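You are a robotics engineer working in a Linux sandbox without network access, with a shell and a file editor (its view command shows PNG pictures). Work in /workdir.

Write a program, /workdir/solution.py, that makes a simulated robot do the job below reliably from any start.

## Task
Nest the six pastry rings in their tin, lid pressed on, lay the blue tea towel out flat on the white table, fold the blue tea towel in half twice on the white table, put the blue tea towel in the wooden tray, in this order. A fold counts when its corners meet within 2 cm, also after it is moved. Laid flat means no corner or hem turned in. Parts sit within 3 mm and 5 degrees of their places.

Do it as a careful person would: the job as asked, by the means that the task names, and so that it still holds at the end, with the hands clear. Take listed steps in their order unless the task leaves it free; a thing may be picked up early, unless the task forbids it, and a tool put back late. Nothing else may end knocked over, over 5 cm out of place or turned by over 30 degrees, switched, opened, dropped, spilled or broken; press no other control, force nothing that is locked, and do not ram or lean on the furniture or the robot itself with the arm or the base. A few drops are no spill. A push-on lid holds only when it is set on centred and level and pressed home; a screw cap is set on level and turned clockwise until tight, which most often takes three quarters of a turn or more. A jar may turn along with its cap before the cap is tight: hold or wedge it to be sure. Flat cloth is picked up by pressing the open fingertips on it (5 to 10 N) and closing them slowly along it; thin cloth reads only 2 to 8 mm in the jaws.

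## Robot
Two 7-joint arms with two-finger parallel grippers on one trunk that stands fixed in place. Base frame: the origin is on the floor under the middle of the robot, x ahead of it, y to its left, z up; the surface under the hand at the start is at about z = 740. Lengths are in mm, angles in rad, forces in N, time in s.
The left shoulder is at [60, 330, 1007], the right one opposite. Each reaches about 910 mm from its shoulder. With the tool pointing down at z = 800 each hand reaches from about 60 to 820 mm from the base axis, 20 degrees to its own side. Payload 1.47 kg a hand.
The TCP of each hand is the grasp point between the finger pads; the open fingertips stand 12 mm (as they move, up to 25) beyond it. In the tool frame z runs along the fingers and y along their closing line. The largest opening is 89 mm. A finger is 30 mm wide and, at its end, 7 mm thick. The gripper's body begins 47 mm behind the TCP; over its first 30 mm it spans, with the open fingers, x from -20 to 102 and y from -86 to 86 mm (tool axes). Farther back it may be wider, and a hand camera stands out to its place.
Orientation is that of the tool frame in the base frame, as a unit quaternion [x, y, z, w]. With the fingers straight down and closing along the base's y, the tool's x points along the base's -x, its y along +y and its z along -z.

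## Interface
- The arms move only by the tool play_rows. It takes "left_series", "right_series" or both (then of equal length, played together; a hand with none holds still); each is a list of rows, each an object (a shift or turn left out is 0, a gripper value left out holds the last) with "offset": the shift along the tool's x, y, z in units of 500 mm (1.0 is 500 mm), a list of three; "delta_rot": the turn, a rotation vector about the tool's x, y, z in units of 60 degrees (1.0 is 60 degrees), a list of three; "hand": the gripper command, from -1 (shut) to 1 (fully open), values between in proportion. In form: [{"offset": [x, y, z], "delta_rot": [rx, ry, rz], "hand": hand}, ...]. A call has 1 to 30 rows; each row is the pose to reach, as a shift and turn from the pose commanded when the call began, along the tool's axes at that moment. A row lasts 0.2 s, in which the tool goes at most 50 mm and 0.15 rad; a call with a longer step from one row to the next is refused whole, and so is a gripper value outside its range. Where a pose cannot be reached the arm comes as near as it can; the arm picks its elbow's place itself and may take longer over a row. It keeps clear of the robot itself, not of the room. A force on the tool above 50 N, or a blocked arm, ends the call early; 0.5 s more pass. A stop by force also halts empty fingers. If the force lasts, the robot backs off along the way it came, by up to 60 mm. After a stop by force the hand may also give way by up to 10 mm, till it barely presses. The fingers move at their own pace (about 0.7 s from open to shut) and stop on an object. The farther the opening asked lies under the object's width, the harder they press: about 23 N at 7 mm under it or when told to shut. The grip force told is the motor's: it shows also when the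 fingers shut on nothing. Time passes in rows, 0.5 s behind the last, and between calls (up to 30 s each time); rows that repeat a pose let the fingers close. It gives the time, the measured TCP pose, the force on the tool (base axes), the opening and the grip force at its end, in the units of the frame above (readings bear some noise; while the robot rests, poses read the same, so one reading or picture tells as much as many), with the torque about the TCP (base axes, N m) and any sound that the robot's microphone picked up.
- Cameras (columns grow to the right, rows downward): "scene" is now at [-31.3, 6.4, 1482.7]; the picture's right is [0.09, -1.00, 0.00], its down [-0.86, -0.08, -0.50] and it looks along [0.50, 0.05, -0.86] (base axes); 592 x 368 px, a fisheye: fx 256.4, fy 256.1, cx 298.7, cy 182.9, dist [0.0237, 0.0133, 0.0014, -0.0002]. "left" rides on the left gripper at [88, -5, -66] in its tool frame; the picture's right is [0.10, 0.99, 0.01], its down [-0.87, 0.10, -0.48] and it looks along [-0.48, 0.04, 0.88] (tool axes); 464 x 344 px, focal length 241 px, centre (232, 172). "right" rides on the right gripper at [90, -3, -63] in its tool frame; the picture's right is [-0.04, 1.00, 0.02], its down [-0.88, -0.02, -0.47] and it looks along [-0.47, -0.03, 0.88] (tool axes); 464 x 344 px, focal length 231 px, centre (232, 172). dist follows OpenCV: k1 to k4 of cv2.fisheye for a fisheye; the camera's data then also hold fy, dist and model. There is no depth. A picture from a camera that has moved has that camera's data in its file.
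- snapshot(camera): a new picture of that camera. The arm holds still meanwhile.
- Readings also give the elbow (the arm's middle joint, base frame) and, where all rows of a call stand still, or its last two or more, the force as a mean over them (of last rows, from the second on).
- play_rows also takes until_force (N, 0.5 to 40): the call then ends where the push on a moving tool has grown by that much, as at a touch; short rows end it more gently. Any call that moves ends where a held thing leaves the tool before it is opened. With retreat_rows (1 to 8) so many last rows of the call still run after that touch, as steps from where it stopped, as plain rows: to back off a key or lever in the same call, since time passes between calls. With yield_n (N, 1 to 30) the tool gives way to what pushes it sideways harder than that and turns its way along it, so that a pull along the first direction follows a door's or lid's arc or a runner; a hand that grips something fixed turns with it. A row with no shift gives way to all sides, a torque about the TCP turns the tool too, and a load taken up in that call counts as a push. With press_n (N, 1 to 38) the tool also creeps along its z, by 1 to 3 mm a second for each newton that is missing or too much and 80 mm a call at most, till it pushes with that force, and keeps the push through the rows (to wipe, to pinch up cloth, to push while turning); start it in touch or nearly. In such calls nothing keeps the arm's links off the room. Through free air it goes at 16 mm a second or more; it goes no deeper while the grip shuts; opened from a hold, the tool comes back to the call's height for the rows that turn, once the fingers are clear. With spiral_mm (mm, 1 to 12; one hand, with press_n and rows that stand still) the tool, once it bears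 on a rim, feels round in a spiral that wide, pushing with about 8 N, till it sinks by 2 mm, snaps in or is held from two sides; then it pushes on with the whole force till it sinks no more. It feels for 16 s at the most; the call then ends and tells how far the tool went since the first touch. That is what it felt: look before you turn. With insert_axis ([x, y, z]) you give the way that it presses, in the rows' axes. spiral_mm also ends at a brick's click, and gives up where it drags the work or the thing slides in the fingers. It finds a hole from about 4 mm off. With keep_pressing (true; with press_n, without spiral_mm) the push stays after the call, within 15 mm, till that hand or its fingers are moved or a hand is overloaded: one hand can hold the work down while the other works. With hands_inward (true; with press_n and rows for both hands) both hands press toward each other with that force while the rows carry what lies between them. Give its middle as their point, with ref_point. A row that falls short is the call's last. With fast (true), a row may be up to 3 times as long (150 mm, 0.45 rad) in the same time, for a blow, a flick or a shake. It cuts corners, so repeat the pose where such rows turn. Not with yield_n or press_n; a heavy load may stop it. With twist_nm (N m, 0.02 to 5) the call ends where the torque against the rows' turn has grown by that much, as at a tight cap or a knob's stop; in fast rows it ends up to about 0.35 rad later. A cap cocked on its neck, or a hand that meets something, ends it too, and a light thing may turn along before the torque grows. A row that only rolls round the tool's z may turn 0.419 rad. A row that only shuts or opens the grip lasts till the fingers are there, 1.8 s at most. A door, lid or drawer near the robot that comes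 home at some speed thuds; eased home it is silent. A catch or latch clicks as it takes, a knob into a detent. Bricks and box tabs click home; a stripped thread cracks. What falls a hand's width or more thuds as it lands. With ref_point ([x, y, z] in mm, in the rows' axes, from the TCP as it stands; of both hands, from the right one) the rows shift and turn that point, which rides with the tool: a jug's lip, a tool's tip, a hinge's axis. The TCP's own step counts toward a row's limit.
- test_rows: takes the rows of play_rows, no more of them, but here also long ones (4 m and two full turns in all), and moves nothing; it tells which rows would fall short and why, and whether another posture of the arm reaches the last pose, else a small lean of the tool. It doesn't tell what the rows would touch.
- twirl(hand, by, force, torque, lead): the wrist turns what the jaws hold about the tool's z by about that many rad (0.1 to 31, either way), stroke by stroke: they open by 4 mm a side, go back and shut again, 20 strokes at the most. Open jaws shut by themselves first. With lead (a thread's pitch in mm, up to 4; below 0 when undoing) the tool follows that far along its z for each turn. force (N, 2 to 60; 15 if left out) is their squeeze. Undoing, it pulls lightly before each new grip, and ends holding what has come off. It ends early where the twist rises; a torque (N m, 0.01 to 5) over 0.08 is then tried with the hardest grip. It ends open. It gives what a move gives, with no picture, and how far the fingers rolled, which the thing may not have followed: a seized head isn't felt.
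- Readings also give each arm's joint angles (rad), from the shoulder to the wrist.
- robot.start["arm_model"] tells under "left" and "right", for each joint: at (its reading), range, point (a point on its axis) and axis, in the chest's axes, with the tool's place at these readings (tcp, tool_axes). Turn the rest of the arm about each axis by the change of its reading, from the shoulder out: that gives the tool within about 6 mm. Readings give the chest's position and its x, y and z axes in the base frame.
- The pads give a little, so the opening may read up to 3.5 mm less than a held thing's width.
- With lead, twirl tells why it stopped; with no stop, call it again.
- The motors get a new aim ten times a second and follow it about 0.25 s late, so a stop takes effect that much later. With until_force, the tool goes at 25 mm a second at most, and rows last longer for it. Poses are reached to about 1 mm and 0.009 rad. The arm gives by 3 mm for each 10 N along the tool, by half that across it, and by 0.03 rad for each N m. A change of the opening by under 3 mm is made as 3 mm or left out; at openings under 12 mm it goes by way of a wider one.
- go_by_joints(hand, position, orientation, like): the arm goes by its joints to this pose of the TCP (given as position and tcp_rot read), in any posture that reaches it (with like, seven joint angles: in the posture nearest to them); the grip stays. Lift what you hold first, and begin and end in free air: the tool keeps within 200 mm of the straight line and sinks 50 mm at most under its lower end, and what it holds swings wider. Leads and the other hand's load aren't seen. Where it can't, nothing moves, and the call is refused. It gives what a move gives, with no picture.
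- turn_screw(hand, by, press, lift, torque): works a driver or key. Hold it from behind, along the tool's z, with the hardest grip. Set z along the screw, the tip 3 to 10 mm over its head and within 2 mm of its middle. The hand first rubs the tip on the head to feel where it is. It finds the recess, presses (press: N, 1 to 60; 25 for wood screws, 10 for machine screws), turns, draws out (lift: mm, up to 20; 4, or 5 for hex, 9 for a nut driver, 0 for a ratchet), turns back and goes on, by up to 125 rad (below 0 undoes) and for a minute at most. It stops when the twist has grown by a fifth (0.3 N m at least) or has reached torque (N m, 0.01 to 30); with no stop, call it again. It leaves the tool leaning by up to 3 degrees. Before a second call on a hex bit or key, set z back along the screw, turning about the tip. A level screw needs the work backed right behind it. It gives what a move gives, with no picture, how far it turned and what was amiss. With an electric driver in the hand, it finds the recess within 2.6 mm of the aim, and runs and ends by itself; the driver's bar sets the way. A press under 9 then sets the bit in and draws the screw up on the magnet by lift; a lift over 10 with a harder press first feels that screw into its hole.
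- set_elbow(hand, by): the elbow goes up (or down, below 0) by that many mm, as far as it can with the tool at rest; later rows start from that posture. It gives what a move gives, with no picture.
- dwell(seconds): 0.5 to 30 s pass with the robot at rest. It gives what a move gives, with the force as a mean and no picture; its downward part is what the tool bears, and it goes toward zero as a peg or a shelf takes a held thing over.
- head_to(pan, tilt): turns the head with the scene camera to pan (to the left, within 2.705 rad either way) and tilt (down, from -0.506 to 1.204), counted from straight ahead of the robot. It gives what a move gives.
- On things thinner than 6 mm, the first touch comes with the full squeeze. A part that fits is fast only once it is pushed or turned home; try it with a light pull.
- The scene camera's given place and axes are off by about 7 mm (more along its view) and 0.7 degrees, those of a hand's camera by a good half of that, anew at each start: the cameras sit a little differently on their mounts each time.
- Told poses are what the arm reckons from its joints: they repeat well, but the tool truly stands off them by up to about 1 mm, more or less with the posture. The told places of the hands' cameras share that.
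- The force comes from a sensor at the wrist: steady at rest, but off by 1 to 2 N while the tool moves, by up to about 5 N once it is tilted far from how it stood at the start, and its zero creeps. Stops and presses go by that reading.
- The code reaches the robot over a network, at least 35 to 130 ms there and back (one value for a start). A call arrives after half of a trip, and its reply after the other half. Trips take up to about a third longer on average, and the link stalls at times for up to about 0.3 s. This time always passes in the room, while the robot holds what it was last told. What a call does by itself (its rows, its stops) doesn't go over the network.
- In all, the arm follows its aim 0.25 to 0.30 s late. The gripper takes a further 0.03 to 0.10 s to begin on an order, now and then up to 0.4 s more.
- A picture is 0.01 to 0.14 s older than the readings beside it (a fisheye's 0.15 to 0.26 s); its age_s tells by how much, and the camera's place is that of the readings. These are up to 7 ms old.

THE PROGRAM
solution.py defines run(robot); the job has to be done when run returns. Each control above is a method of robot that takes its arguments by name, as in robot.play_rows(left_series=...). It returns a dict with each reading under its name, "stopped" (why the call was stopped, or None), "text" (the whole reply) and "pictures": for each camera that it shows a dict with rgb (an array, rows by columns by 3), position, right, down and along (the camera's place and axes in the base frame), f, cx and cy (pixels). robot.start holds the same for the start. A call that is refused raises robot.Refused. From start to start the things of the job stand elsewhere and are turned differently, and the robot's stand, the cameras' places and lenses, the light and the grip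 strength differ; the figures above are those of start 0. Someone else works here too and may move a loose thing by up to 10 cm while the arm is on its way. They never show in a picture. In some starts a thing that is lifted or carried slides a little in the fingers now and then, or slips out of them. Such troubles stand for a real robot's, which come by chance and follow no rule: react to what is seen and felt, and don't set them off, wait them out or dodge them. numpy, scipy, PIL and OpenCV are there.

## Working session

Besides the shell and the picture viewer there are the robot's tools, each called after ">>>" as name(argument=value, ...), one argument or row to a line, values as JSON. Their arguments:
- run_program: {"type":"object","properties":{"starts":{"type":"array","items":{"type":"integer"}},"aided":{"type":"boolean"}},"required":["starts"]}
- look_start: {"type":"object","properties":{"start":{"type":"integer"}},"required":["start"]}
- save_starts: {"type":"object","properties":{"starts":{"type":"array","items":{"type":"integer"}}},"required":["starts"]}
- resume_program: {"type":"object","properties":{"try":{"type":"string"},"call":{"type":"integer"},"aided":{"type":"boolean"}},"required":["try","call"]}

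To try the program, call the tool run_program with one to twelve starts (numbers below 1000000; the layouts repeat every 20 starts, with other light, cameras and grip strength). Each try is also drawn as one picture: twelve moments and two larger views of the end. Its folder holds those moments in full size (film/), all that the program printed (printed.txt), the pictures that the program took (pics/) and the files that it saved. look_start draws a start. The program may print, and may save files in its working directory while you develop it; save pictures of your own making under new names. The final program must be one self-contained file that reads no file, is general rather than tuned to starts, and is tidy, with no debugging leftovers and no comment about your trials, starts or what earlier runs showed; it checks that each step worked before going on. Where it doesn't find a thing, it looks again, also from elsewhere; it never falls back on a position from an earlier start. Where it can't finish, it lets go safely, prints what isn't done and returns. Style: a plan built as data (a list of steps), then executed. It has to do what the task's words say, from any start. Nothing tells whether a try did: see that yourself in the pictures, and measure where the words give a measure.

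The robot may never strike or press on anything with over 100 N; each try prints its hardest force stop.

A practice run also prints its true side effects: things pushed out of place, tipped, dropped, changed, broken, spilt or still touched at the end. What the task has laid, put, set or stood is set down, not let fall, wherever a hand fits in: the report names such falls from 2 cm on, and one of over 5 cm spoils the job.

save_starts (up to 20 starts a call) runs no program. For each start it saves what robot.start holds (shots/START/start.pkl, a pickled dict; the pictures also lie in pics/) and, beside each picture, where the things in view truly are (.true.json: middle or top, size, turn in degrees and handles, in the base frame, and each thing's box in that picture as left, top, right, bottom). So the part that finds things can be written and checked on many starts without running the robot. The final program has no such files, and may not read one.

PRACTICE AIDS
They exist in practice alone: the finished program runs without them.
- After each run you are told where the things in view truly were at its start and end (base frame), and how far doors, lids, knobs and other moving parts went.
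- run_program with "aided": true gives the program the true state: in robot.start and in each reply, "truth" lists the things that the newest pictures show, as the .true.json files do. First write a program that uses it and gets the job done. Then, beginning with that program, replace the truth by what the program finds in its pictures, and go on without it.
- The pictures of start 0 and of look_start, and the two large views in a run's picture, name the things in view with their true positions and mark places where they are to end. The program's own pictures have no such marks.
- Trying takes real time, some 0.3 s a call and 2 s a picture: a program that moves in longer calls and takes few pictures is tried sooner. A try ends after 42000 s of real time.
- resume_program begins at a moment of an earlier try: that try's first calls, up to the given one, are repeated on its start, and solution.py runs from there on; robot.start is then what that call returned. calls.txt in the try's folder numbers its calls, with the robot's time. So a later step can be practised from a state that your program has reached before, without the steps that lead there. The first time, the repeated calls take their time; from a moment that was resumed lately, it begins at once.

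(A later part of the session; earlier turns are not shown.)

```bash
cd /workdir && wc -l src/*.py && cat src/70_hands.py
```

```text
   58 src/00_head.py
   80 src/10_geometry.py
   90 src/20_view.py
   67 src/25_mount.py
  167 src/30_circles.py
   64 src/32_scene.py
  163 src/34_cloth.py
   58 src/35_arms.py
  142 src/40_rig.py
  133 src/50_bench.py
  256 src/60_tin.py
  162 src/70_hands.py
  461 src/72_towel.py
   58 src/90_plan.py
 1959 total
# ---------------------------------------------------------------- handling the towel

HANG_DEPTH = 180.0
HANG = 485.0  # fingertips this far over the table hold the towel clear of it by a short edge
ELBOW_ROOM = 27.0  # what the fingers need around a corner
OVERHANG = 24.0  # how far the folded towel's loose ends are slid over the table's edge
FOLD_SKEW = 4.0  # of the flat towel's diagonals: it gives the outer layer its longer way round the second fold
BEND = 16.0
ONE_PLEAT = 3.1  # shut jaws that read more than this hold several layers
EMPTY = 0.7  # shut jaws that read less than this hold no cloth
# By the number of folds: the depth and height from which the towel is looked at, its length along the lane and its width.
SHAPES = ((270, 260, TOWEL_LENGTH, TOWEL_WIDTH), (190, 170, TOWEL_LENGTH / 2, TOWEL_WIDTH),
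          (160, 150, TOWEL_WIDTH / 2, TOWEL_LENGTH / 2))


def together(*stations):
    """Each hand's waypoints, from stations that give a pose for each hand."""
    return {hand: [station[hand] for station in stations] for hand in stations[0]}


class Hands:
    """Pinches, carries and lets go of cloth."""

    def __init__(self, bench):
        self.bench, self.rig = bench, bench.rig
        self.holding = set()

    def spot(self, hand, xy, height, yaw=None, lean=(0.0, 0.0)):
        yaw = within_wrist(hand, xy, self.rig.aim[hand][3] if yaw is None else yaw)
        return reaching(hand, xy, self.bench.z + height, yaw, lean)

    def tips(self, hand):
        return self.rig.position(hand) + fingertip(0) * self.rig.axes(hand)[:, 2]

    def across(self, hand, tip, turned=1.0):
        """The yaw at which the jaws close along a tip's middle line, nearest to so many right angles of outward turn."""
        yaws = yaw_choices(hand, tip.place, bearing(tip.inward) + np.pi / 2)
        return min(yaws, key=lambda yaw: abs(yaw - SIDE[hand] * turned * np.pi / 2))

    def span(self):
        return distance(self.tips("left"), self.tips("right"))

    def resting(self, hand, xy, yaw, opening, lean=(0.0, 0.0)):
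        """The pose in which the lowest corner of the open fingertips is just over the table."""
        tool = self.spot(hand, xy, 0, yaw, lean)
        dip = np.abs(tool_axes(tool)[2, :2]) @ [FINGER_WIDTH / 2, opening / 2]
        return tips_at(xy, self.bench.z + 3.5 + dip, yaw, tool[4:], opening)

    def pinch(self, shapes, opening):
        """Press the open fingertips on the cloth and close them; shapes give each hand's pose by opening."""
        rig = self.rig
        openings = np.r_[[opening] * 4, np.linspace(opening, 0, int(opening / 5.5) + 1)[1:], 0, 0]
        paths = {hand: [shape(width) for width in openings] for hand, shape in shapes.items()}
        self.carry({hand: [shifted(path[0], z=70), path[0]] for hand, path in paths.items()}, step=25, opening=opening)
        rig.move(paths, opening=openings, press_n=7)
        if any(rig.opening(hand) > 18 for hand in shapes):
            rig.grip(shapes, opening)
            raise Stuck("the fingers closed on something other than the towel")
        self.holding |= set(shapes)
        self.carry({hand: shifted(path[-1], z=22) for hand, path in paths.items()})

    def scoop(self, tips, turned, opening, rise=0.0):
        """Pinch at tips: the inner finger pins the cloth, and the outer one sweeps the tip up to it."""
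        def shape(hand, width):
            tip, tilt = tips[hand], min(np.arcsin(min(rise / (width + FINGER_THICKNESS), 1.0)), 0.36)
            middle = tip.place + (opening - 6 - np.cos(tilt) * width / 2) * tip.inward
            tool = self.resting(hand, middle, self.across(hand, tip, turned), opening, tilt * tip.inward)
            return shifted(tool, z=np.sin(tilt) * (width - opening) / 2)

        self.pinch({hand: partial(shape, hand) for hand in tips}, opening)

    def gather(self, grips, opening, floor=0.0):
        """Pinch up a pleat between both fingers; grips give each hand's place and yaw."""
        tools = {hand: shifted(self.resting(hand, *grip, opening), z=floor) for hand, grip in grips.items()}
        self.pinch({hand: lambda _, tool=tool: tool for hand, tool in tools.items()}, opening)

    def clasp(self, hand, corner, side):
        """Take all layers by their faces at the overhanging left (1) or right (-1) corner; gives where the finger went in."""
        table, tilt = self.bench.table, 0.5
        inward, yaw = -side * table.axes[1], table.yaw + SIDE[hand] * np.pi
        places = [table.place((-FINGER_WIDTH / 2 - gap, table.local(corner)[1])) for gap in range(4, 15, 2)]
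        leans = [self.spot(hand, places[0] + ahead * inward, 15, yaw, tilt * inward)[4:] for ahead in (20, 75)]
        back = min(0, *np.dot(leans, table.axes[0])) * table.axes[0]

        def jaws(ahead, height, width=OPEN):
            middle = place + (ahead + np.cos(tilt) * width / 2) * inward - min(height, 0) * back
            return tips_at(middle, self.bench.z + height + np.sin(tilt) * width / 2, yaw, tilt * inward + back, width)

        for place in places:
            self.carry({hand: [jaws(-15, 30), jaws(-15, 8)]}, step=20, opening=OPEN)
            if self.rig.go(hand, jaws(-15, -26), step=5, until_force=5):
                break
        else:
            raise Stuck("the finger did not get past the table's edge")
        self.carry({hand: [jaws(16, -26), jaws(20, -14), jaws(26, -3), jaws(35, 7)]}, step=7)
        widths = np.linspace(OPEN, 0, 9)[1:]
        self.holding.add(hand)
        self.carry({hand: [jaws(35, 7, width) for width in widths]}, opening=widths)
        return place

    def carry(self, goals, step=30.0, **options):
        if not self.rig.move(goals, step=step, **options):
            raise Stuck(self.rig.now["stopped"] or "an arm did not get to its place")
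        if any(self.rig.opening(hand) < EMPTY for hand in self.holding):
            raise Stuck("the towel is not in the grip")
        self.rig.raise_elbows(goals)

    def stretch(self, limit):
        """Draw the hands this far apart, or till the cloth between them is just taut; gives their distance."""
        rig = self.rig
        apart = unit((self.tips("left") - self.tips("right"))[:2])
        slack = (rig.force("right") - rig.force("left"))[:2] @ apart
        for _ in range(6):
            way = max(limit - self.span(), 2.0) / 2 * apart
            if rig.move({hand: shifted(rig.aim[hand], SIDE[hand] * way) for hand in HANDS}, step=3, until_force=1.3):
                break
            if (rig.force("right") - rig.force("left"))[:2] @ apart - slack > 1.0:
                self.carry({hand: shifted(rig.aim[hand], -3.5 * SIDE[hand] * apart) for hand in HANDS})
                break
        return self.span()

    def press(self, tips, floor=0.0, pull=0.0, turned=1.0):
        """Stroke outward over tips with the shut fingers, press on them and draw them outward by `pull`."""
        def pads(inset, height=0.0):
            return {hand: shifted(self.resting(hand, tip.place + inset * tip.inward, self.across(hand, tip, turned), 0),
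                                  z=floor + height) for hand, tip in tips.items()}

        self.carry(together(pads(48, 55), pads(48, 20)), step=25, opening=0)
        self.carry(together(pads(48, 6), pads(48, 6), pads(16, 6)), step=10)
        self.rig.move(together(*[pads(16)] * 7, *[pads(16 - pull)] * 3, pads(16 - pull / 2)), step=3, press_n=6)
        self.carry(pads(16 - pull / 2, 60))

    def slide(self, start, goal, ahead, hands=HANDS):
        """Press lightly on the towel, this far ahead of a frame's origin, and slide it to another frame."""
        across, turned, opening = (135, 1, 40) if len(hands) == 2 else (0, 2, 80)

        def pressing(frame, height=2.0):
            return {hand: shifted(self.resting(hand, frame.place((ahead, across * SIDE[hand])),
                                               frame.yaw + SIDE[hand] * turned * np.pi / 2, opening), z=height)
                    for hand in hands}

        self.carry(together(pressing(start, 60), pressing(start, 5)), opening=opening)
        self.rig.move(together(*[pressing(start)] * 6, pressing(goal), pressing(goal)), step=10, press_n=4.5)
        self.rig.shift(hands, z=60)

    def bend_down(self, corners):
        """Push both overhanging corners down, which takes out an upward curl."""
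        table = self.bench.table

        def pads(height):
            return {hand: self.spot(hand, table.place((min(depth + 3, -14), across + 7 * SIDE[hand])), height,
                                    table.yaw + SIDE[hand] * np.pi / 2) for hand, (depth, across) in zip(HANDS, table.local(corners))}

        self.carry(together(pads(70), pads(25)), opening=0)
        self.rig.move(pads(-BEND), step=5, hold=2, until_force=5)
        self.carry(pads(70))

    def release(self, hands, opening):
        self.rig.grip(hands, opening)
        self.holding -= set(hands)
```

```bash
cd /workdir && cat src/72_towel.py && cat src/90_plan.py
```

```text
class TowelWork:
    """Spreads the towel in the lane between the tin and the tray, folds it and puts it away."""

    def __init__(self, bench):
        self.bench, self.rig, self.hands = bench, bench.rig, Hands(bench)
        self.tried = []  # the tips at which the towel, as it lies, did not come up
        self.tray_home = None  # where the tray belongs, while it is elsewhere

    @cached_property
    def lane(self):
        """The frame of the free lane: from the front edge, along its middle."""
        bench = self.bench
        left = bench.table.local(bench.tin.centre)[1] - LID_RADIUS
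        right = bench.table.local(bench.tray.place(rectangle(TRAY_SIZE)))[:, 1].max()
        return Frame(bench.table.place((0, max((left + right) / 2, left - TOWEL_WIDTH / 2 - 55))), bench.table.yaw)

    def abreast(self, depth, height, span, turns=(1, 1), lean=0.0, swing=0.0, tilts=(0.0, 0.0), across=0.0):
        """Both hands side by side over the lane.

        turns: each wrist's outward turn, in right angles. lean: the fingers point ahead by this much.
        swing: the pair is turned about its middle. tilts: each hand's fingers point inward by this much.
        """
        line = Frame(self.lane.place((depth, across)), self.lane.yaw + swing)
        return {hand: self.hands.spot(hand, line.place((0, SIDE[hand] * span / 2)), height,
                                      line.yaw + SIDE[hand] * turned * np.pi / 2, (lean, -SIDE[hand] * inward) @ line.axes)
                for hand, turned, inward in zip(HANDS, turns, tilts)}

    # Looking

    def border(self, views, centre=None, half=380.0, cell=1.5, height=3.0):
        grid = Grid.around(self.lane.place((250, 0)) if centre is None else centre, half, cell)
        return outline(towel_mask(views, grid, self.bench.z + height, self.bench.table), grid)

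    def look_down(self, hand, xy, height, yaw):
        """A picture of a place from a hand that stands this high."""
        self.hands.carry({hand: self.hands.spot(hand, xy + (45 - 0.3 * height) * heading(yaw), height, yaw)},
                         step=45, hold=1, opening=OPEN)
        return self.rig.look(hand)

    def survey(self, depth, height, across=0.0):
        """Pictures from both hands over the lane."""
        self.hands.carry(self.abreast(depth, height, 250, tilts=(0.35, 0.35), across=across), step=45, hold=1, opening=OPEN)
        self.rig.relax(HANDS)
        return [self.rig.look(hand) for hand in HANDS]

    def sheet(self, folds, slack=14.0):
        """The towel's outline in the lane, which has to be that of so many folds, and the pictures that show it."""
        depth, height, length, width = SHAPES[folds]
        views = self.survey(depth, height)
        across = self.lane.local(self.border(views))[:, 1].mean()
        if abs(across) > 50:
            views = self.survey(depth, height, across)
        sheet = fit_sheet(self.border(views), self.lane.yaw)
        for near, far in ((0, 1), (3, 2)):
            side = sheet.corners[near] - sheet.corners[far]
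            if folds and self.lane.local(sheet.corners[near])[0] < 5 and np.linalg.norm(side) > length - OVERHANG - 24:
                sheet.corners[near] = sheet.corners[far] + (length - 2) * unit(side)
        if not sheet.measures(length, width, slack) or self.bench.off_tray(sheet.corners).min() < 0:
            raise Stuck("the towel does not lie " + ("squarely folded" if folds else "flat"))
        return sheet, views

    # Finding a short edge

    def room(self, xy):
        """How far a place lies from the tin, the tray and the drop in front of the table."""
        bench = self.bench
        return min(distance(xy, bench.tin.centre) - LID_RADIUS, bench.off_tray(xy), bench.table.local(xy)[0] + 15)

    def take_tip(self, hand, tip, turned):
        """Look at a tip from close by and pinch it; if it stays down, reach lower with the outer finger."""
        for rise in (0.0, 3.5):
            view = self.look_down(hand, tip.place, 125, self.hands.across(hand, tip, turned))
            border = self.border([view], tip.place, 130, 1.0)
            outward = border @ -tip.inward - 3 * np.maximum(np.linalg.norm(border - tip.place, axis=1) - 30, 0)
            close = tip_at(border, int(outward.argmax()))
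            if distance(close.place, tip.place) > 55 or self.room(close.place) < ELBOW_ROOM - 7:
                raise Stuck("the towel's tip was no longer in its place")
            with suppress(Stuck):
                return self.hands.scoop({hand: close}, turned, 52, rise)
            self.hands.release([hand], 52)
        raise Stuck("the towel's tip did not come up")

    def take_any_tip(self, middle):
        """Pinch a tip, if possible an open corner of one layer, or else the towel's middle; gives the hand."""
        bench = self.bench
        bench.park("left")
        views = [self.look_down("right", middle + (0, 10), 360, -np.pi / 2)]
        border = self.border(views, middle)

        def strain(tip, hand):
            return max(distance(tip.place, SHOULDER[hand]) - FULL_REACH, 0) - 0.02 * SIDE[hand] * self.lane.local(tip.place)[1]

        def merit(choice):
            tip = choice[0]
            misses = sum(distance(tip.place, place) < 40 for place in self.tried)
            return (1000 * corner_likeness(views, tip, bench.z + 3) - 0.4 * self.lane.local(tip.place)[0]
                    - strain(*choice) - 400 * misses)

        choices = [(tip, min(HANDS, key=partial(strain, tip))) for tip in find_tips(border) if self.room(tip.place) > ELBOW_ROOM]
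        if not choices:
            self.hands.gather({"right": (border.mean(axis=0), -np.pi / 2)}, 60, floor=TRAY_FLOOR + 5)
            return "right"
        for spare in range(min(len(choices), 3))[::-1]:
            tip, hand = max(choices, key=merit)
            self.tried.append(tip.place)
            bench.park(OTHER[hand])
            self.take_tip(hand, tip, 0)
            if self.rig.opening(hand) < ONE_PLEAT or not spare:
                return hand
            self.rig.shift([hand], z=-12)
            self.hands.release([hand], 52)
            self.rig.shift([hand], z=70)

    def take_lowest_corner(self, hand):
        """Draw the lowest corner of the hanging towel out over the table and pinch it; gives how far it hung."""
        hands, lane, holder, side = self.hands, self.lane, OTHER[hand], SIDE[hand]

        def held(across, height):
            return hands.spot(holder, lane.place((140, side * across)), height, lane.yaw - 0.4 * side)

        aside, yaw = lane.place((140, side * 310)), lane.yaw + side * 1.5 * np.pi
        hands.carry({holder: [hands.spot(holder, hands.tips(holder), 130), held(60, 600)],
                     hand: [hands.spot(hand, lane.place((200, side * 350)), 240),
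                            hands.spot(hand, aside, 240, yaw, 0.55 * heading(yaw))]})
        self.tried.clear()
        hands.release([hand], OPEN)
        plane = Grid((-160, 200), (160, 550), 2.0)
        squares = blue_squares(hanging_dye(self.rig.look(hand), hands.tips(holder), lane.axes[0], plane), plane)
        length = plane.xy[squares, 1].max(initial=280) + 12
        hands.carry({holder: [held(140, length + 40), held(0, length - 40), held(-230, length - 215)]}, step=25)
        view = self.look_down(hand, lane.place((140, side * 90)), 250, yaw)
        tip = farthest_tip(self.border([view], lane.place((140, side * 60)), 250), side * lane.axes[1])
        if side * lane.local(tip.place)[1] < -30 or self.room(tip.place) < ELBOW_ROOM:
            raise Stuck("the towel's lowest corner did not come to lie in the open")
        self.take_tip(hand, tip, 2)
        return length

    def open_tips(self, view):
        """The tips that lie free in front of the hands."""
        return [tip for tip in find_tips(self.border([view]))
                if self.lane.local(tip.place)[0] < 260 and self.room(tip.place) > ELBOW_ROOM]

    def lay_loose_corners(self, length):
        """Spread the hands and trail the towel's loose corners onto the table behind them.

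        The hand next to the uppermost corner keeps its hold and is given; the other one lets go.
        """
        hands, lane = self.hands, self.lane

        def ridge(depth, height, span):
            return {hand: hands.spot(hand, lane.place((depth, SIDE[hand] * span / 2 - 15)), height) for hand in HANDS}

        hands.carry(ridge(90, 350, hands.span()))
        span = hands.stretch(min(length - 15, 480))
        hands.carry(together(ridge(20, 350, span), ridge(100, 270, span), ridge(350, 125, span)), step=25)
        tips = [lane.local(tip.place) for tip in self.open_tips(self.rig.look("scene"))]
        keeper = HANDS[int(min(tips, key=tuple)[1] < -15)] if tips else min(HANDS, key=self.rig.opening)
        self.lay_down(OTHER[keeper])
        return keeper

    def lay_down(self, hand):
        """Lay one hand's part of the towel down at the back, and raise the hand."""
        hands, place = self.hands, self.lane.place((330, 145 * SIDE[hand] - 15))
        hands.carry({hand: hands.spot(hand, place, 40)})
        hands.release([hand], 50)
        hands.carry({hand: hands.spot(hand, place, 180)}, step=45)

    def take_next_corner(self, hand):
        """Pinch the loose corner that shares a short edge with the other hand's; False if it does not show."""
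        lane, held = self.lane, self.hands.tips(OTHER[hand])
        view = self.look_down(hand, lane.place((160, -40 * SIDE[hand])), 250, lane.yaw + SIDE[hand] * np.pi)

        def misfit(tip):
            return abs(distance(at(tip.place, self.bench.z), held) - TOWEL_WIDTH + 70) + 50 * abs(tip.angle - np.pi / 2)

        tips = [tip for tip in self.open_tips(view) if misfit(tip) < 75]
        if tips:
            self.take_tip(hand, min(tips, key=misfit), 1)
        else:
            self.bench.park(hand)
        return bool(tips)

    def take_short_edge(self, middle):
        """Pass the towel from hand to hand till they have the corners of a short edge; gives the hand that had its first."""
        keeper = self.take_any_tip(middle)
        for _ in range(7):
            length = self.take_lowest_corner(OTHER[keeper])
            if length > TOWEL_LENGTH - 20:
                keeper = self.lay_loose_corners(length)
                if not self.take_next_corner(OTHER[keeper]):
                    continue
                if self.rig.opening(keeper) < ONE_PLEAT:
                    return keeper
            keeper = OTHER[keeper]
            self.hands.carry({keeper: self.hands.spot(keeper, self.lane.place((160, 70 * SIDE[keeper])), 110)})
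            self.lay_down(OTHER[keeper])
        raise Stuck("no short edge of the towel was found")

    def hang(self, span, limit, turns):
        """Raise the towel by two corners and draw them apart; gives the span at which to carry it."""
        self.hands.carry(self.abreast(HANG_DEPTH, HANG, span, turns))
        return self.hands.stretch(limit)

    def hanging_width(self):
        top, plane = at(self.lane.place((HANG_DEPTH, 0)), self.bench.z + HANG), Grid((-220, 90), (220, 240), 3.0)
        dye = ndimage.uniform_filter(hanging_dye(self.rig.look("scene"), top, self.lane.axes[1], plane), 5)
        mask = largest_patch(ndimage.grey_closing(dye, 7) > max(0.15, 0.3 * np.percentile(dye, 99)))
        return mask.sum(axis=0).mean() * plane.cell

    def untwist(self, keeper):
        """Turn the hand whose corner was not seen till the towel hangs wide; gives the hands' span and turns."""
        self.hands.carry(self.abreast(HANG_DEPTH, 220, 250, [0.5 if hand == keeper else 1 for hand in HANDS]))
        widths = {}
        for turned in (0.7, 3):
            turns = tuple(turned if hand == keeper else 1.2 for hand in HANDS)
            span = self.hang(235, 265, turns)
            widths[span, turns] = self.hanging_width()
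            if widths[span, turns] > TOWEL_WIDTH - 32:
                break
        span, turns = max(widths, key=widths.get)
        self.hands.carry(self.abreast(HANG_DEPTH, HANG, span, turns))
        return span, turns

    def take_corners(self, depth, end):
        """Pinch both corners of the towel's far (1) or near (-1) end, sliding it clear first; False unless they lie open."""
        for needed in (ELBOW_ROOM, ELBOW_ROOM, ELBOW_ROOM - 5):
            border = self.border(self.survey(depth, 200))
            tips = {hand: farthest_tip(border, (end, SIDE[hand]) @ self.lane.axes) for hand in HANDS}
            left, right = (tips[hand].place for hand in HANDS)
            if abs(distance(left, right) - TOWEL_WIDTH + 12) > 24 or not all(tip.square for tip in tips.values()):
                break
            if min(self.room(left), self.room(right)) > needed:
                self.hands.scoop(tips, 1, 44)
                return True
            start = Frame((left + right) / 2, bearing(left - right) - np.pi / 2)
            aside = np.clip(-self.lane.local(start.origin)[1], -40, 40)
            self.hands.slide(start, Frame(start.place((30, aside)), self.lane.yaw), -40 * end)
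        return False

    def open_out(self, middle):
        """Get hold of a short edge and trail the other one flat over the table."""
        span, turns = self.untwist(self.take_short_edge(middle))
        self.hands.carry(together(*[self.abreast(depth, height, span, turns) for depth, height in
                                    ((490, 475), (240, 360), (-30, 200), (130, 120), (130, 30))]))
        self.hands.release(HANDS, 50)
        self.hands.carry(self.abreast(130, 140, span, turns), step=45)

    # Laying out, folding and putting away

    def lay_flat(self):
        """Take the towel up by two open corners and draw it flat over the table's front edge."""
        hands = self.hands
        self.bench.park(*HANDS)
        border = self.border([self.rig.look("scene")], half=600, cell=3.0)
        nearly_flat = cv2.contourArea(border.astype(np.float32)) > 0.8 * TOWEL_LENGTH * TOWEL_WIDTH
        if not (nearly_flat and self.take_corners(120, -1)):
            self.open_out(border.mean(axis=0))
            if not self.take_corners(220, 1):
                raise Stuck("the towel's far corners do not lie open")
        span = self.hang(265, 300, (1, 1))
        hands.carry(together(*[self.abreast(depth, height, span, (turned, turned), lean) for depth, height, turned, lean in (
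            (-45, HANG, 1, 0), (-45, 420, 1, 0), (60, 370, 1, 0), (240, 180, 1, 0), (410, 50, 1.3, 0), (480, 16, 1.5, 0.4))]))
        hands.release(HANDS, 30)
        self.rig.shift(HANDS, z=35, opening=60)

    def draw_back(self):
        """Draw the flat towel back by its near end, which unrolls the tips that were pinched."""
        start = self.sheet(0, 30)[0].frame
        self.hands.slide(start, Frame(start.place((-24, 0)), start.yaw), 38 - TOWEL_LENGTH / 2)

    def square_up(self):
        """Press the corners flat by pairs, and draw out the shorter diagonal till the towel lies square."""
        for round_ in range(3):
            sheet, _ = self.sheet(0, 16)
            skew = distance(*sheet.corners[::2]) - distance(*sheet.corners[1::2]) - FOLD_SKEW
            short, long = ({"left": sheet.tip(index + 2), "right": sheet.tip(index)} for index in (int(skew > 0), int(skew <= 0)))
            if not round_:
                self.hands.press(long)
            elif abs(skew) < 5:
                return
            self.hands.press(short, pull=min(2 + 0.45 * abs(skew), 10))

    def spread(self):
        self.lay_flat()
        self.draw_back()
        self.square_up()

    def check_flat(self):
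        if self.sheet(0)[0].blunt[1:3].max() > 13:
            raise Stuck("a corner of the towel is turned in")

    def fold(self):
        """Lift the towel by the middles of its long edges and draw both halves over the front edge together."""
        hands, lane = self.hands, self.lane
        sheet, views = self.sheet(0)
        left, right = edge_middles(views, sheet.corners, self.bench.z + 3)
        crease = Frame((left + right) / 2, (2 * sheet.frame.yaw + bearing(left - right) - np.pi / 2) / 3)
        span, drop = distance(left, right) - 32, TOWEL_LENGTH / 2
        hands.gather({hand: (crease.place((ahead, SIDE[hand] * span / 2)), crease.yaw + SIDE[hand] * np.pi / 2)
                      for hand, ahead in zip(HANDS, (-1.5, 3))}, 46)
        held, end = partial(self.abreast, span=span - 3), drop + 75
        hands.carry({hand: shifted(self.rig.aim[hand], -2 * SIDE[hand] * crease.axes[1], drop - 20) for hand in HANDS})
        hands.carry(together(held(lane.local(crease.origin)[0], drop + 25), held(-45, drop + 25), held(-45, drop - 50),
                             held(40, drop - 75), held(end - 110, 55, lean=-0.2), held(end - 30, 25, lean=-0.5),
                             held(end, 12, lean=-0.5)), step=25)
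        hands.release(HANDS, 26)
        hands.carry(together(held(end + 22, 52, lean=-0.5), held(end, 130)))

    def slide_to_edge(self, folds, across=-10):
        """Slide the folded towel till its loose ends overhang the table; gives its corners."""
        lane, length = self.lane, SHAPES[folds][2]
        for _ in range(4):
            sheet, _ = self.sheet(folds, 20)
            if np.abs(lane.local(sheet.corners[[0, 3]])[:, 0] + OVERHANG).max() < 9:
                return sheet.corners
            goal = Frame(lane.place((length / 2 - OVERHANG - 3, across)), lane.yaw)
            if folds == 1:
                self.hands.slide(sheet.frame, goal, -35)
            else:
                self.bench.park("left")
                self.hands.slide(sheet.frame, goal, -15, ["right"])
        raise Stuck("the towel did not slide to the table's edge")

    def lying_end(self):
        """The frame of the end that lies on the table below the hands: its origin is the right corner."""
        lane = self.lane
        border = self.border([self.rig.look(hand) for hand in HANDS], lane.place((100, 0)), 220, 1.0)
        depth, across = lane.local(border).T
        end = (depth < depth.min() + 50) & (np.abs(across) < 70)
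        if end.sum() < 50:
            raise Stuck("the towel's end did not come to lie on the table")
        slope, offset = np.polyfit(across[end], depth[end], 1)
        edge = Frame(lane.place((offset, 0)), lane.yaw - slope)
        ahead, aside = edge.local(border).T
        side = (np.abs(ahead - 35) < 20) & (aside < 0)
        if not side.any():
            raise Stuck("the towel's end does not lie open")
        return Frame(edge.place((0, np.median(aside[side]))), edge.yaw)

    def fold_again(self):
        """Lift the folded towel by one side, trail the other side onto the table and lay the first back on it."""
        hands, lane = self.hands, self.lane
        corners = self.slide_to_edge(1)
        hands.bend_down(corners[[3, 0]])
        crease, loose = corners[2:]
        edge, width = Frame(loose, bearing(crease - loose)), distance(crease, loose)
        swings = np.linspace(-np.pi / 2, 0, 6)
        hands.carry(together(*[self.abreast(130, 150, 290, (2.5, 1), swing=swing) for swing in swings[[2, 0]]]), step=45)
        hands.carry({"left": hands.spot("left", crease, 100), "right": hands.spot("right", loose, 100)})
        beside = hands.clasp("right", loose, 1)
        hands.scoop({"left": Tip(crease, unit((-1, -1) @ edge.axes), np.pi / 2)}, 1.5, 46, 1.5)
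        grips = {"left": np.array([27, width - 31]), "right": np.array([36, edge.local(beside)[0] - 3])}
        held = partial(self.abreast, span=grips["left"][1] - grips["right"][1] - 3, turns=(3, 1), tilts=(0.25, 0))
        hands.carry(together(held(130, 200, swing=swings[0]), *[held(130, 335, swing=swing) for swing in swings]), step=25)
        hands.carry(together(held(-45, 335), held(-45, 250), held(40, 225), held(325, 125)), step=25)
        end = self.lying_end()

        def over(ahead, height, lean, turns=(2.5, 1)):
            return {hand: hands.spot(hand, end.place(grips[hand] + (ahead + 1, 6)), height, end.yaw + SIDE[hand] * turned * np.pi / 2,
                                     (lean, tilt) @ end.axes) for hand, turned, tilt in zip(HANDS, turns, (-0.25, 0))}

        hands.carry(over(100, 110, 0, (3, 1)), step=15, hold=1)
        end = self.lying_end()
        hands.carry(together(over(60, 85, 0.2), over(20, 50, 0.4)), step=15)
        hands.carry(over(0, 20, 0.5), step=10, hold=1)
        hands.release(HANDS, 30)
        hands.carry(over(-25, 50, 0.5), opening=70)
        hands.carry(over(20, 130, 0))
        hands.press({"right": Tip(end.origin, unit((1, 1) @ end.axes), np.pi / 2)}, floor=4)

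    def slide_tray(self, *route):
        """Take the tray by the wall that faces the lane and slide it through these frames."""
        bench, hands, rig = self.bench, self.hands, self.rig

        def at_wall(tray, height=16):
            return hands.spot("right", tray.place((-30, (TRAY_SIZE[1] - TRAY_WALL) / 2 - 3)), height, tray.yaw - np.pi)

        bench.travel({"right": at_wall(bench.tray, 40)}, opening=46)
        if not rig.go("right", at_wall(bench.tray), step=5, until_force=5):
            raise Stuck("the fingers did not get over the tray's wall")
        rig.grip(["right"], 0)
        if rig.opening("right") > EMPTY:
            rig.go("right", *map(at_wall, route), step=20, hold=1)
        rig.grip(["right"], 30)
        rig.shift(["right"], z=60)
        bench.look_at_tray(route[-1])
        if distance(bench.tray.origin, route[-1].origin) > 25:
            raise Stuck("the tray did not slide along")
        bench.tray = route[-1]

    def tray_route(self):
        """The tray's way from beside the lane, behind the towel, till it lies across the lane."""
        stations = [*np.linspace((350, -320, 0), (350, -130, np.pi / 2), 7), (295, -10, np.pi / 2)]
        return [Frame(self.lane.place((depth, across)), self.lane.yaw + turned) for depth, across, turned in stations]

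    def put_away(self):
        """Draw the tray up, take the folded towel by both of its open corners and trail it in."""
        bench, hands, lane = self.bench, self.hands, self.lane
        corners = self.slide_to_edge(2, lane.local(bench.table.origin)[1])
        bench.find_tray()
        self.tray_home = bench.tray
        self.slide_tray(*self.tray_route())

        start = lane.local(corners[[0, 3]].mean(axis=0))
        goal = lane.local(bench.tray.place((0, TOWEL_WIDTH / 4 - 9)))

        def held(edge, ahead, height, span):
            return self.abreast(edge[0] + 5 + ahead, height, span, (2, 2), tilts=(0.5, 0.5), across=edge[1])

        bench.travel(held(start, 0, 100, 260))
        for hand, corner in zip(HANDS, corners[[3, 0]]):
            hands.clasp(hand, corner, SIDE[hand])
            self.rig.shift([hand], -14 * SIDE[hand] * lane.axes[1], 4)
        span, rise = hands.span(), ((20, 45), (72, 100), (150, 150), (175, 170), (175, 220))
        hands.carry(together(*[held(start, *stage, span) for stage in rise]), step=20)
        hands.carry(together(*[held(goal, *stage, span) for stage in rise[::-1]]), step=20)
        hands.carry(held(goal, 0, 22, span + 4), step=10, hold=1)
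        hands.release(HANDS, 30)
        hands.carry(held(goal, 0, 56, 200), opening=70)
        hands.carry(held(goal, 20, 110, 260))
        hands.press({hand: Tip(lane.place(goal + (0, SIDE[hand] * TOWEL_LENGTH / 4)), unit((1, -SIDE[hand]) @ lane.axes), np.pi / 2)
                     for hand in HANDS}, floor=TRAY_FLOOR + 4, turned=2.5)

    def check_put_away(self):
        bench = self.bench
        view = bench.find_tray()
        sheet = fit_sheet(self.border([view], bench.tray.origin, 260, height=TRAY_FLOOR + 5), bench.tray.yaw)
        if not sheet.measures(TOWEL_LENGTH / 2, TOWEL_WIDTH / 2, 24) or bench.off_tray(sheet.corners).max() > 0:
            raise Stuck("the towel does not lie folded in the tray")

    def return_tray(self):
        if self.tray_home:
            self.bench.find_tray()
            route = [self.tray_home, *self.tray_route()]
            reached = np.argmin([distance(frame.origin, self.bench.tray.origin) for frame in route[1:]])
            self.slide_tray(*route[reached::-1])
            self.tray_home = None

    def let_go(self):
        """Bring what the hands still hold of the towel down in the lane, put the tray back and clear the hands."""
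        hands, rig = self.hands, self.rig

        def bring(depth, height):
            way = self.lane.place((depth, 0)) - np.mean([hands.tips(hand)[:2] for hand in hands.holding], axis=0)
            rig.move({hand: hands.spot(hand, hands.tips(hand)[:2] + way, height) for hand in hands.holding}, step=30)

        with suppress(Stuck):
            self.bench.park(*set(HANDS) - hands.holding)
        if any(hands.tips(hand)[2] > self.bench.z + 60 for hand in hands.holding):
            bring(150, 430)
            for hand in [hand for hand in hands.holding if rig.opening(hand) < EMPTY]:
                hands.release([hand], OPEN)
                self.bench.park(hand)
            if hands.holding:
                bring(380, 65 if len(hands.holding) == 2 else 35)
        if hands.holding:
            hands.release(list(hands.holding), 50)
        self.return_tray()
        self.bench.park(*HANDS)


# ---------------------------------------------------------------- the plan


@dataclass
class Step:
    """A step of the job. Its functions raise Stuck where they fail.

    check: looks whether the step's result holds; the steps without one test theirs as they go.
    """
    name: str
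    work: Callable
    let_go: Callable
    tries: int
    check: Optional[Callable] = None


def make_plan(bench):
    tin, towel, park = TinWork(bench), TowelWork(bench), partial(bench.park, *HANDS)
    return [
        Step("look over the table", bench.explore, park, 3),
        *[Step(f"nest the {name} ring", partial(tin.nest, radius), tin.let_go, 7)
          for name, radius in zip(RING_NAMES, RING_RADII)],
        Step("press the lid on", tin.close, tin.let_go, 7),
        Step("lay the towel out flat", towel.spread, towel.let_go, 10, towel.check_flat),
        Step("fold the towel in half", towel.fold, towel.let_go, 5, partial(towel.sheet, 1)),
        Step("fold the towel in half again", towel.fold_again, towel.let_go, 5, partial(towel.sheet, 2)),
        Step("put the towel in the tray", towel.put_away, towel.let_go, 4, towel.check_put_away),
        Step("slide the tray back to its place", towel.return_tray, park, 4, towel.check_put_away),
        Step("clear the hands", park, park, 2),
    ]


def succeeds(step, action):
    try:
        if action:
            action()
    except Stuck as trouble:
        print(f"{step.name}: {trouble}")
        return False
    return True


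def run(robot):
    """Work through the plan; after a failure, go on behind the last step whose result still holds."""
    plan, done = make_plan(Bench(robot)), 0
    while done < len(plan):
        step = plan[done]
        if succeeds(step, step.work) and succeeds(step, step.check):
            done += 1
            continue
        succeeds(step, step.let_go)
        step.tries -= 1
        if not step.tries:
            print("Not done:", "; ".join(step.name for step in plan[done:-1]))
            return
        while done and not succeeds(plan[done - 1], plan[done - 1].check):
            done -= 1
    print("Done.")
```

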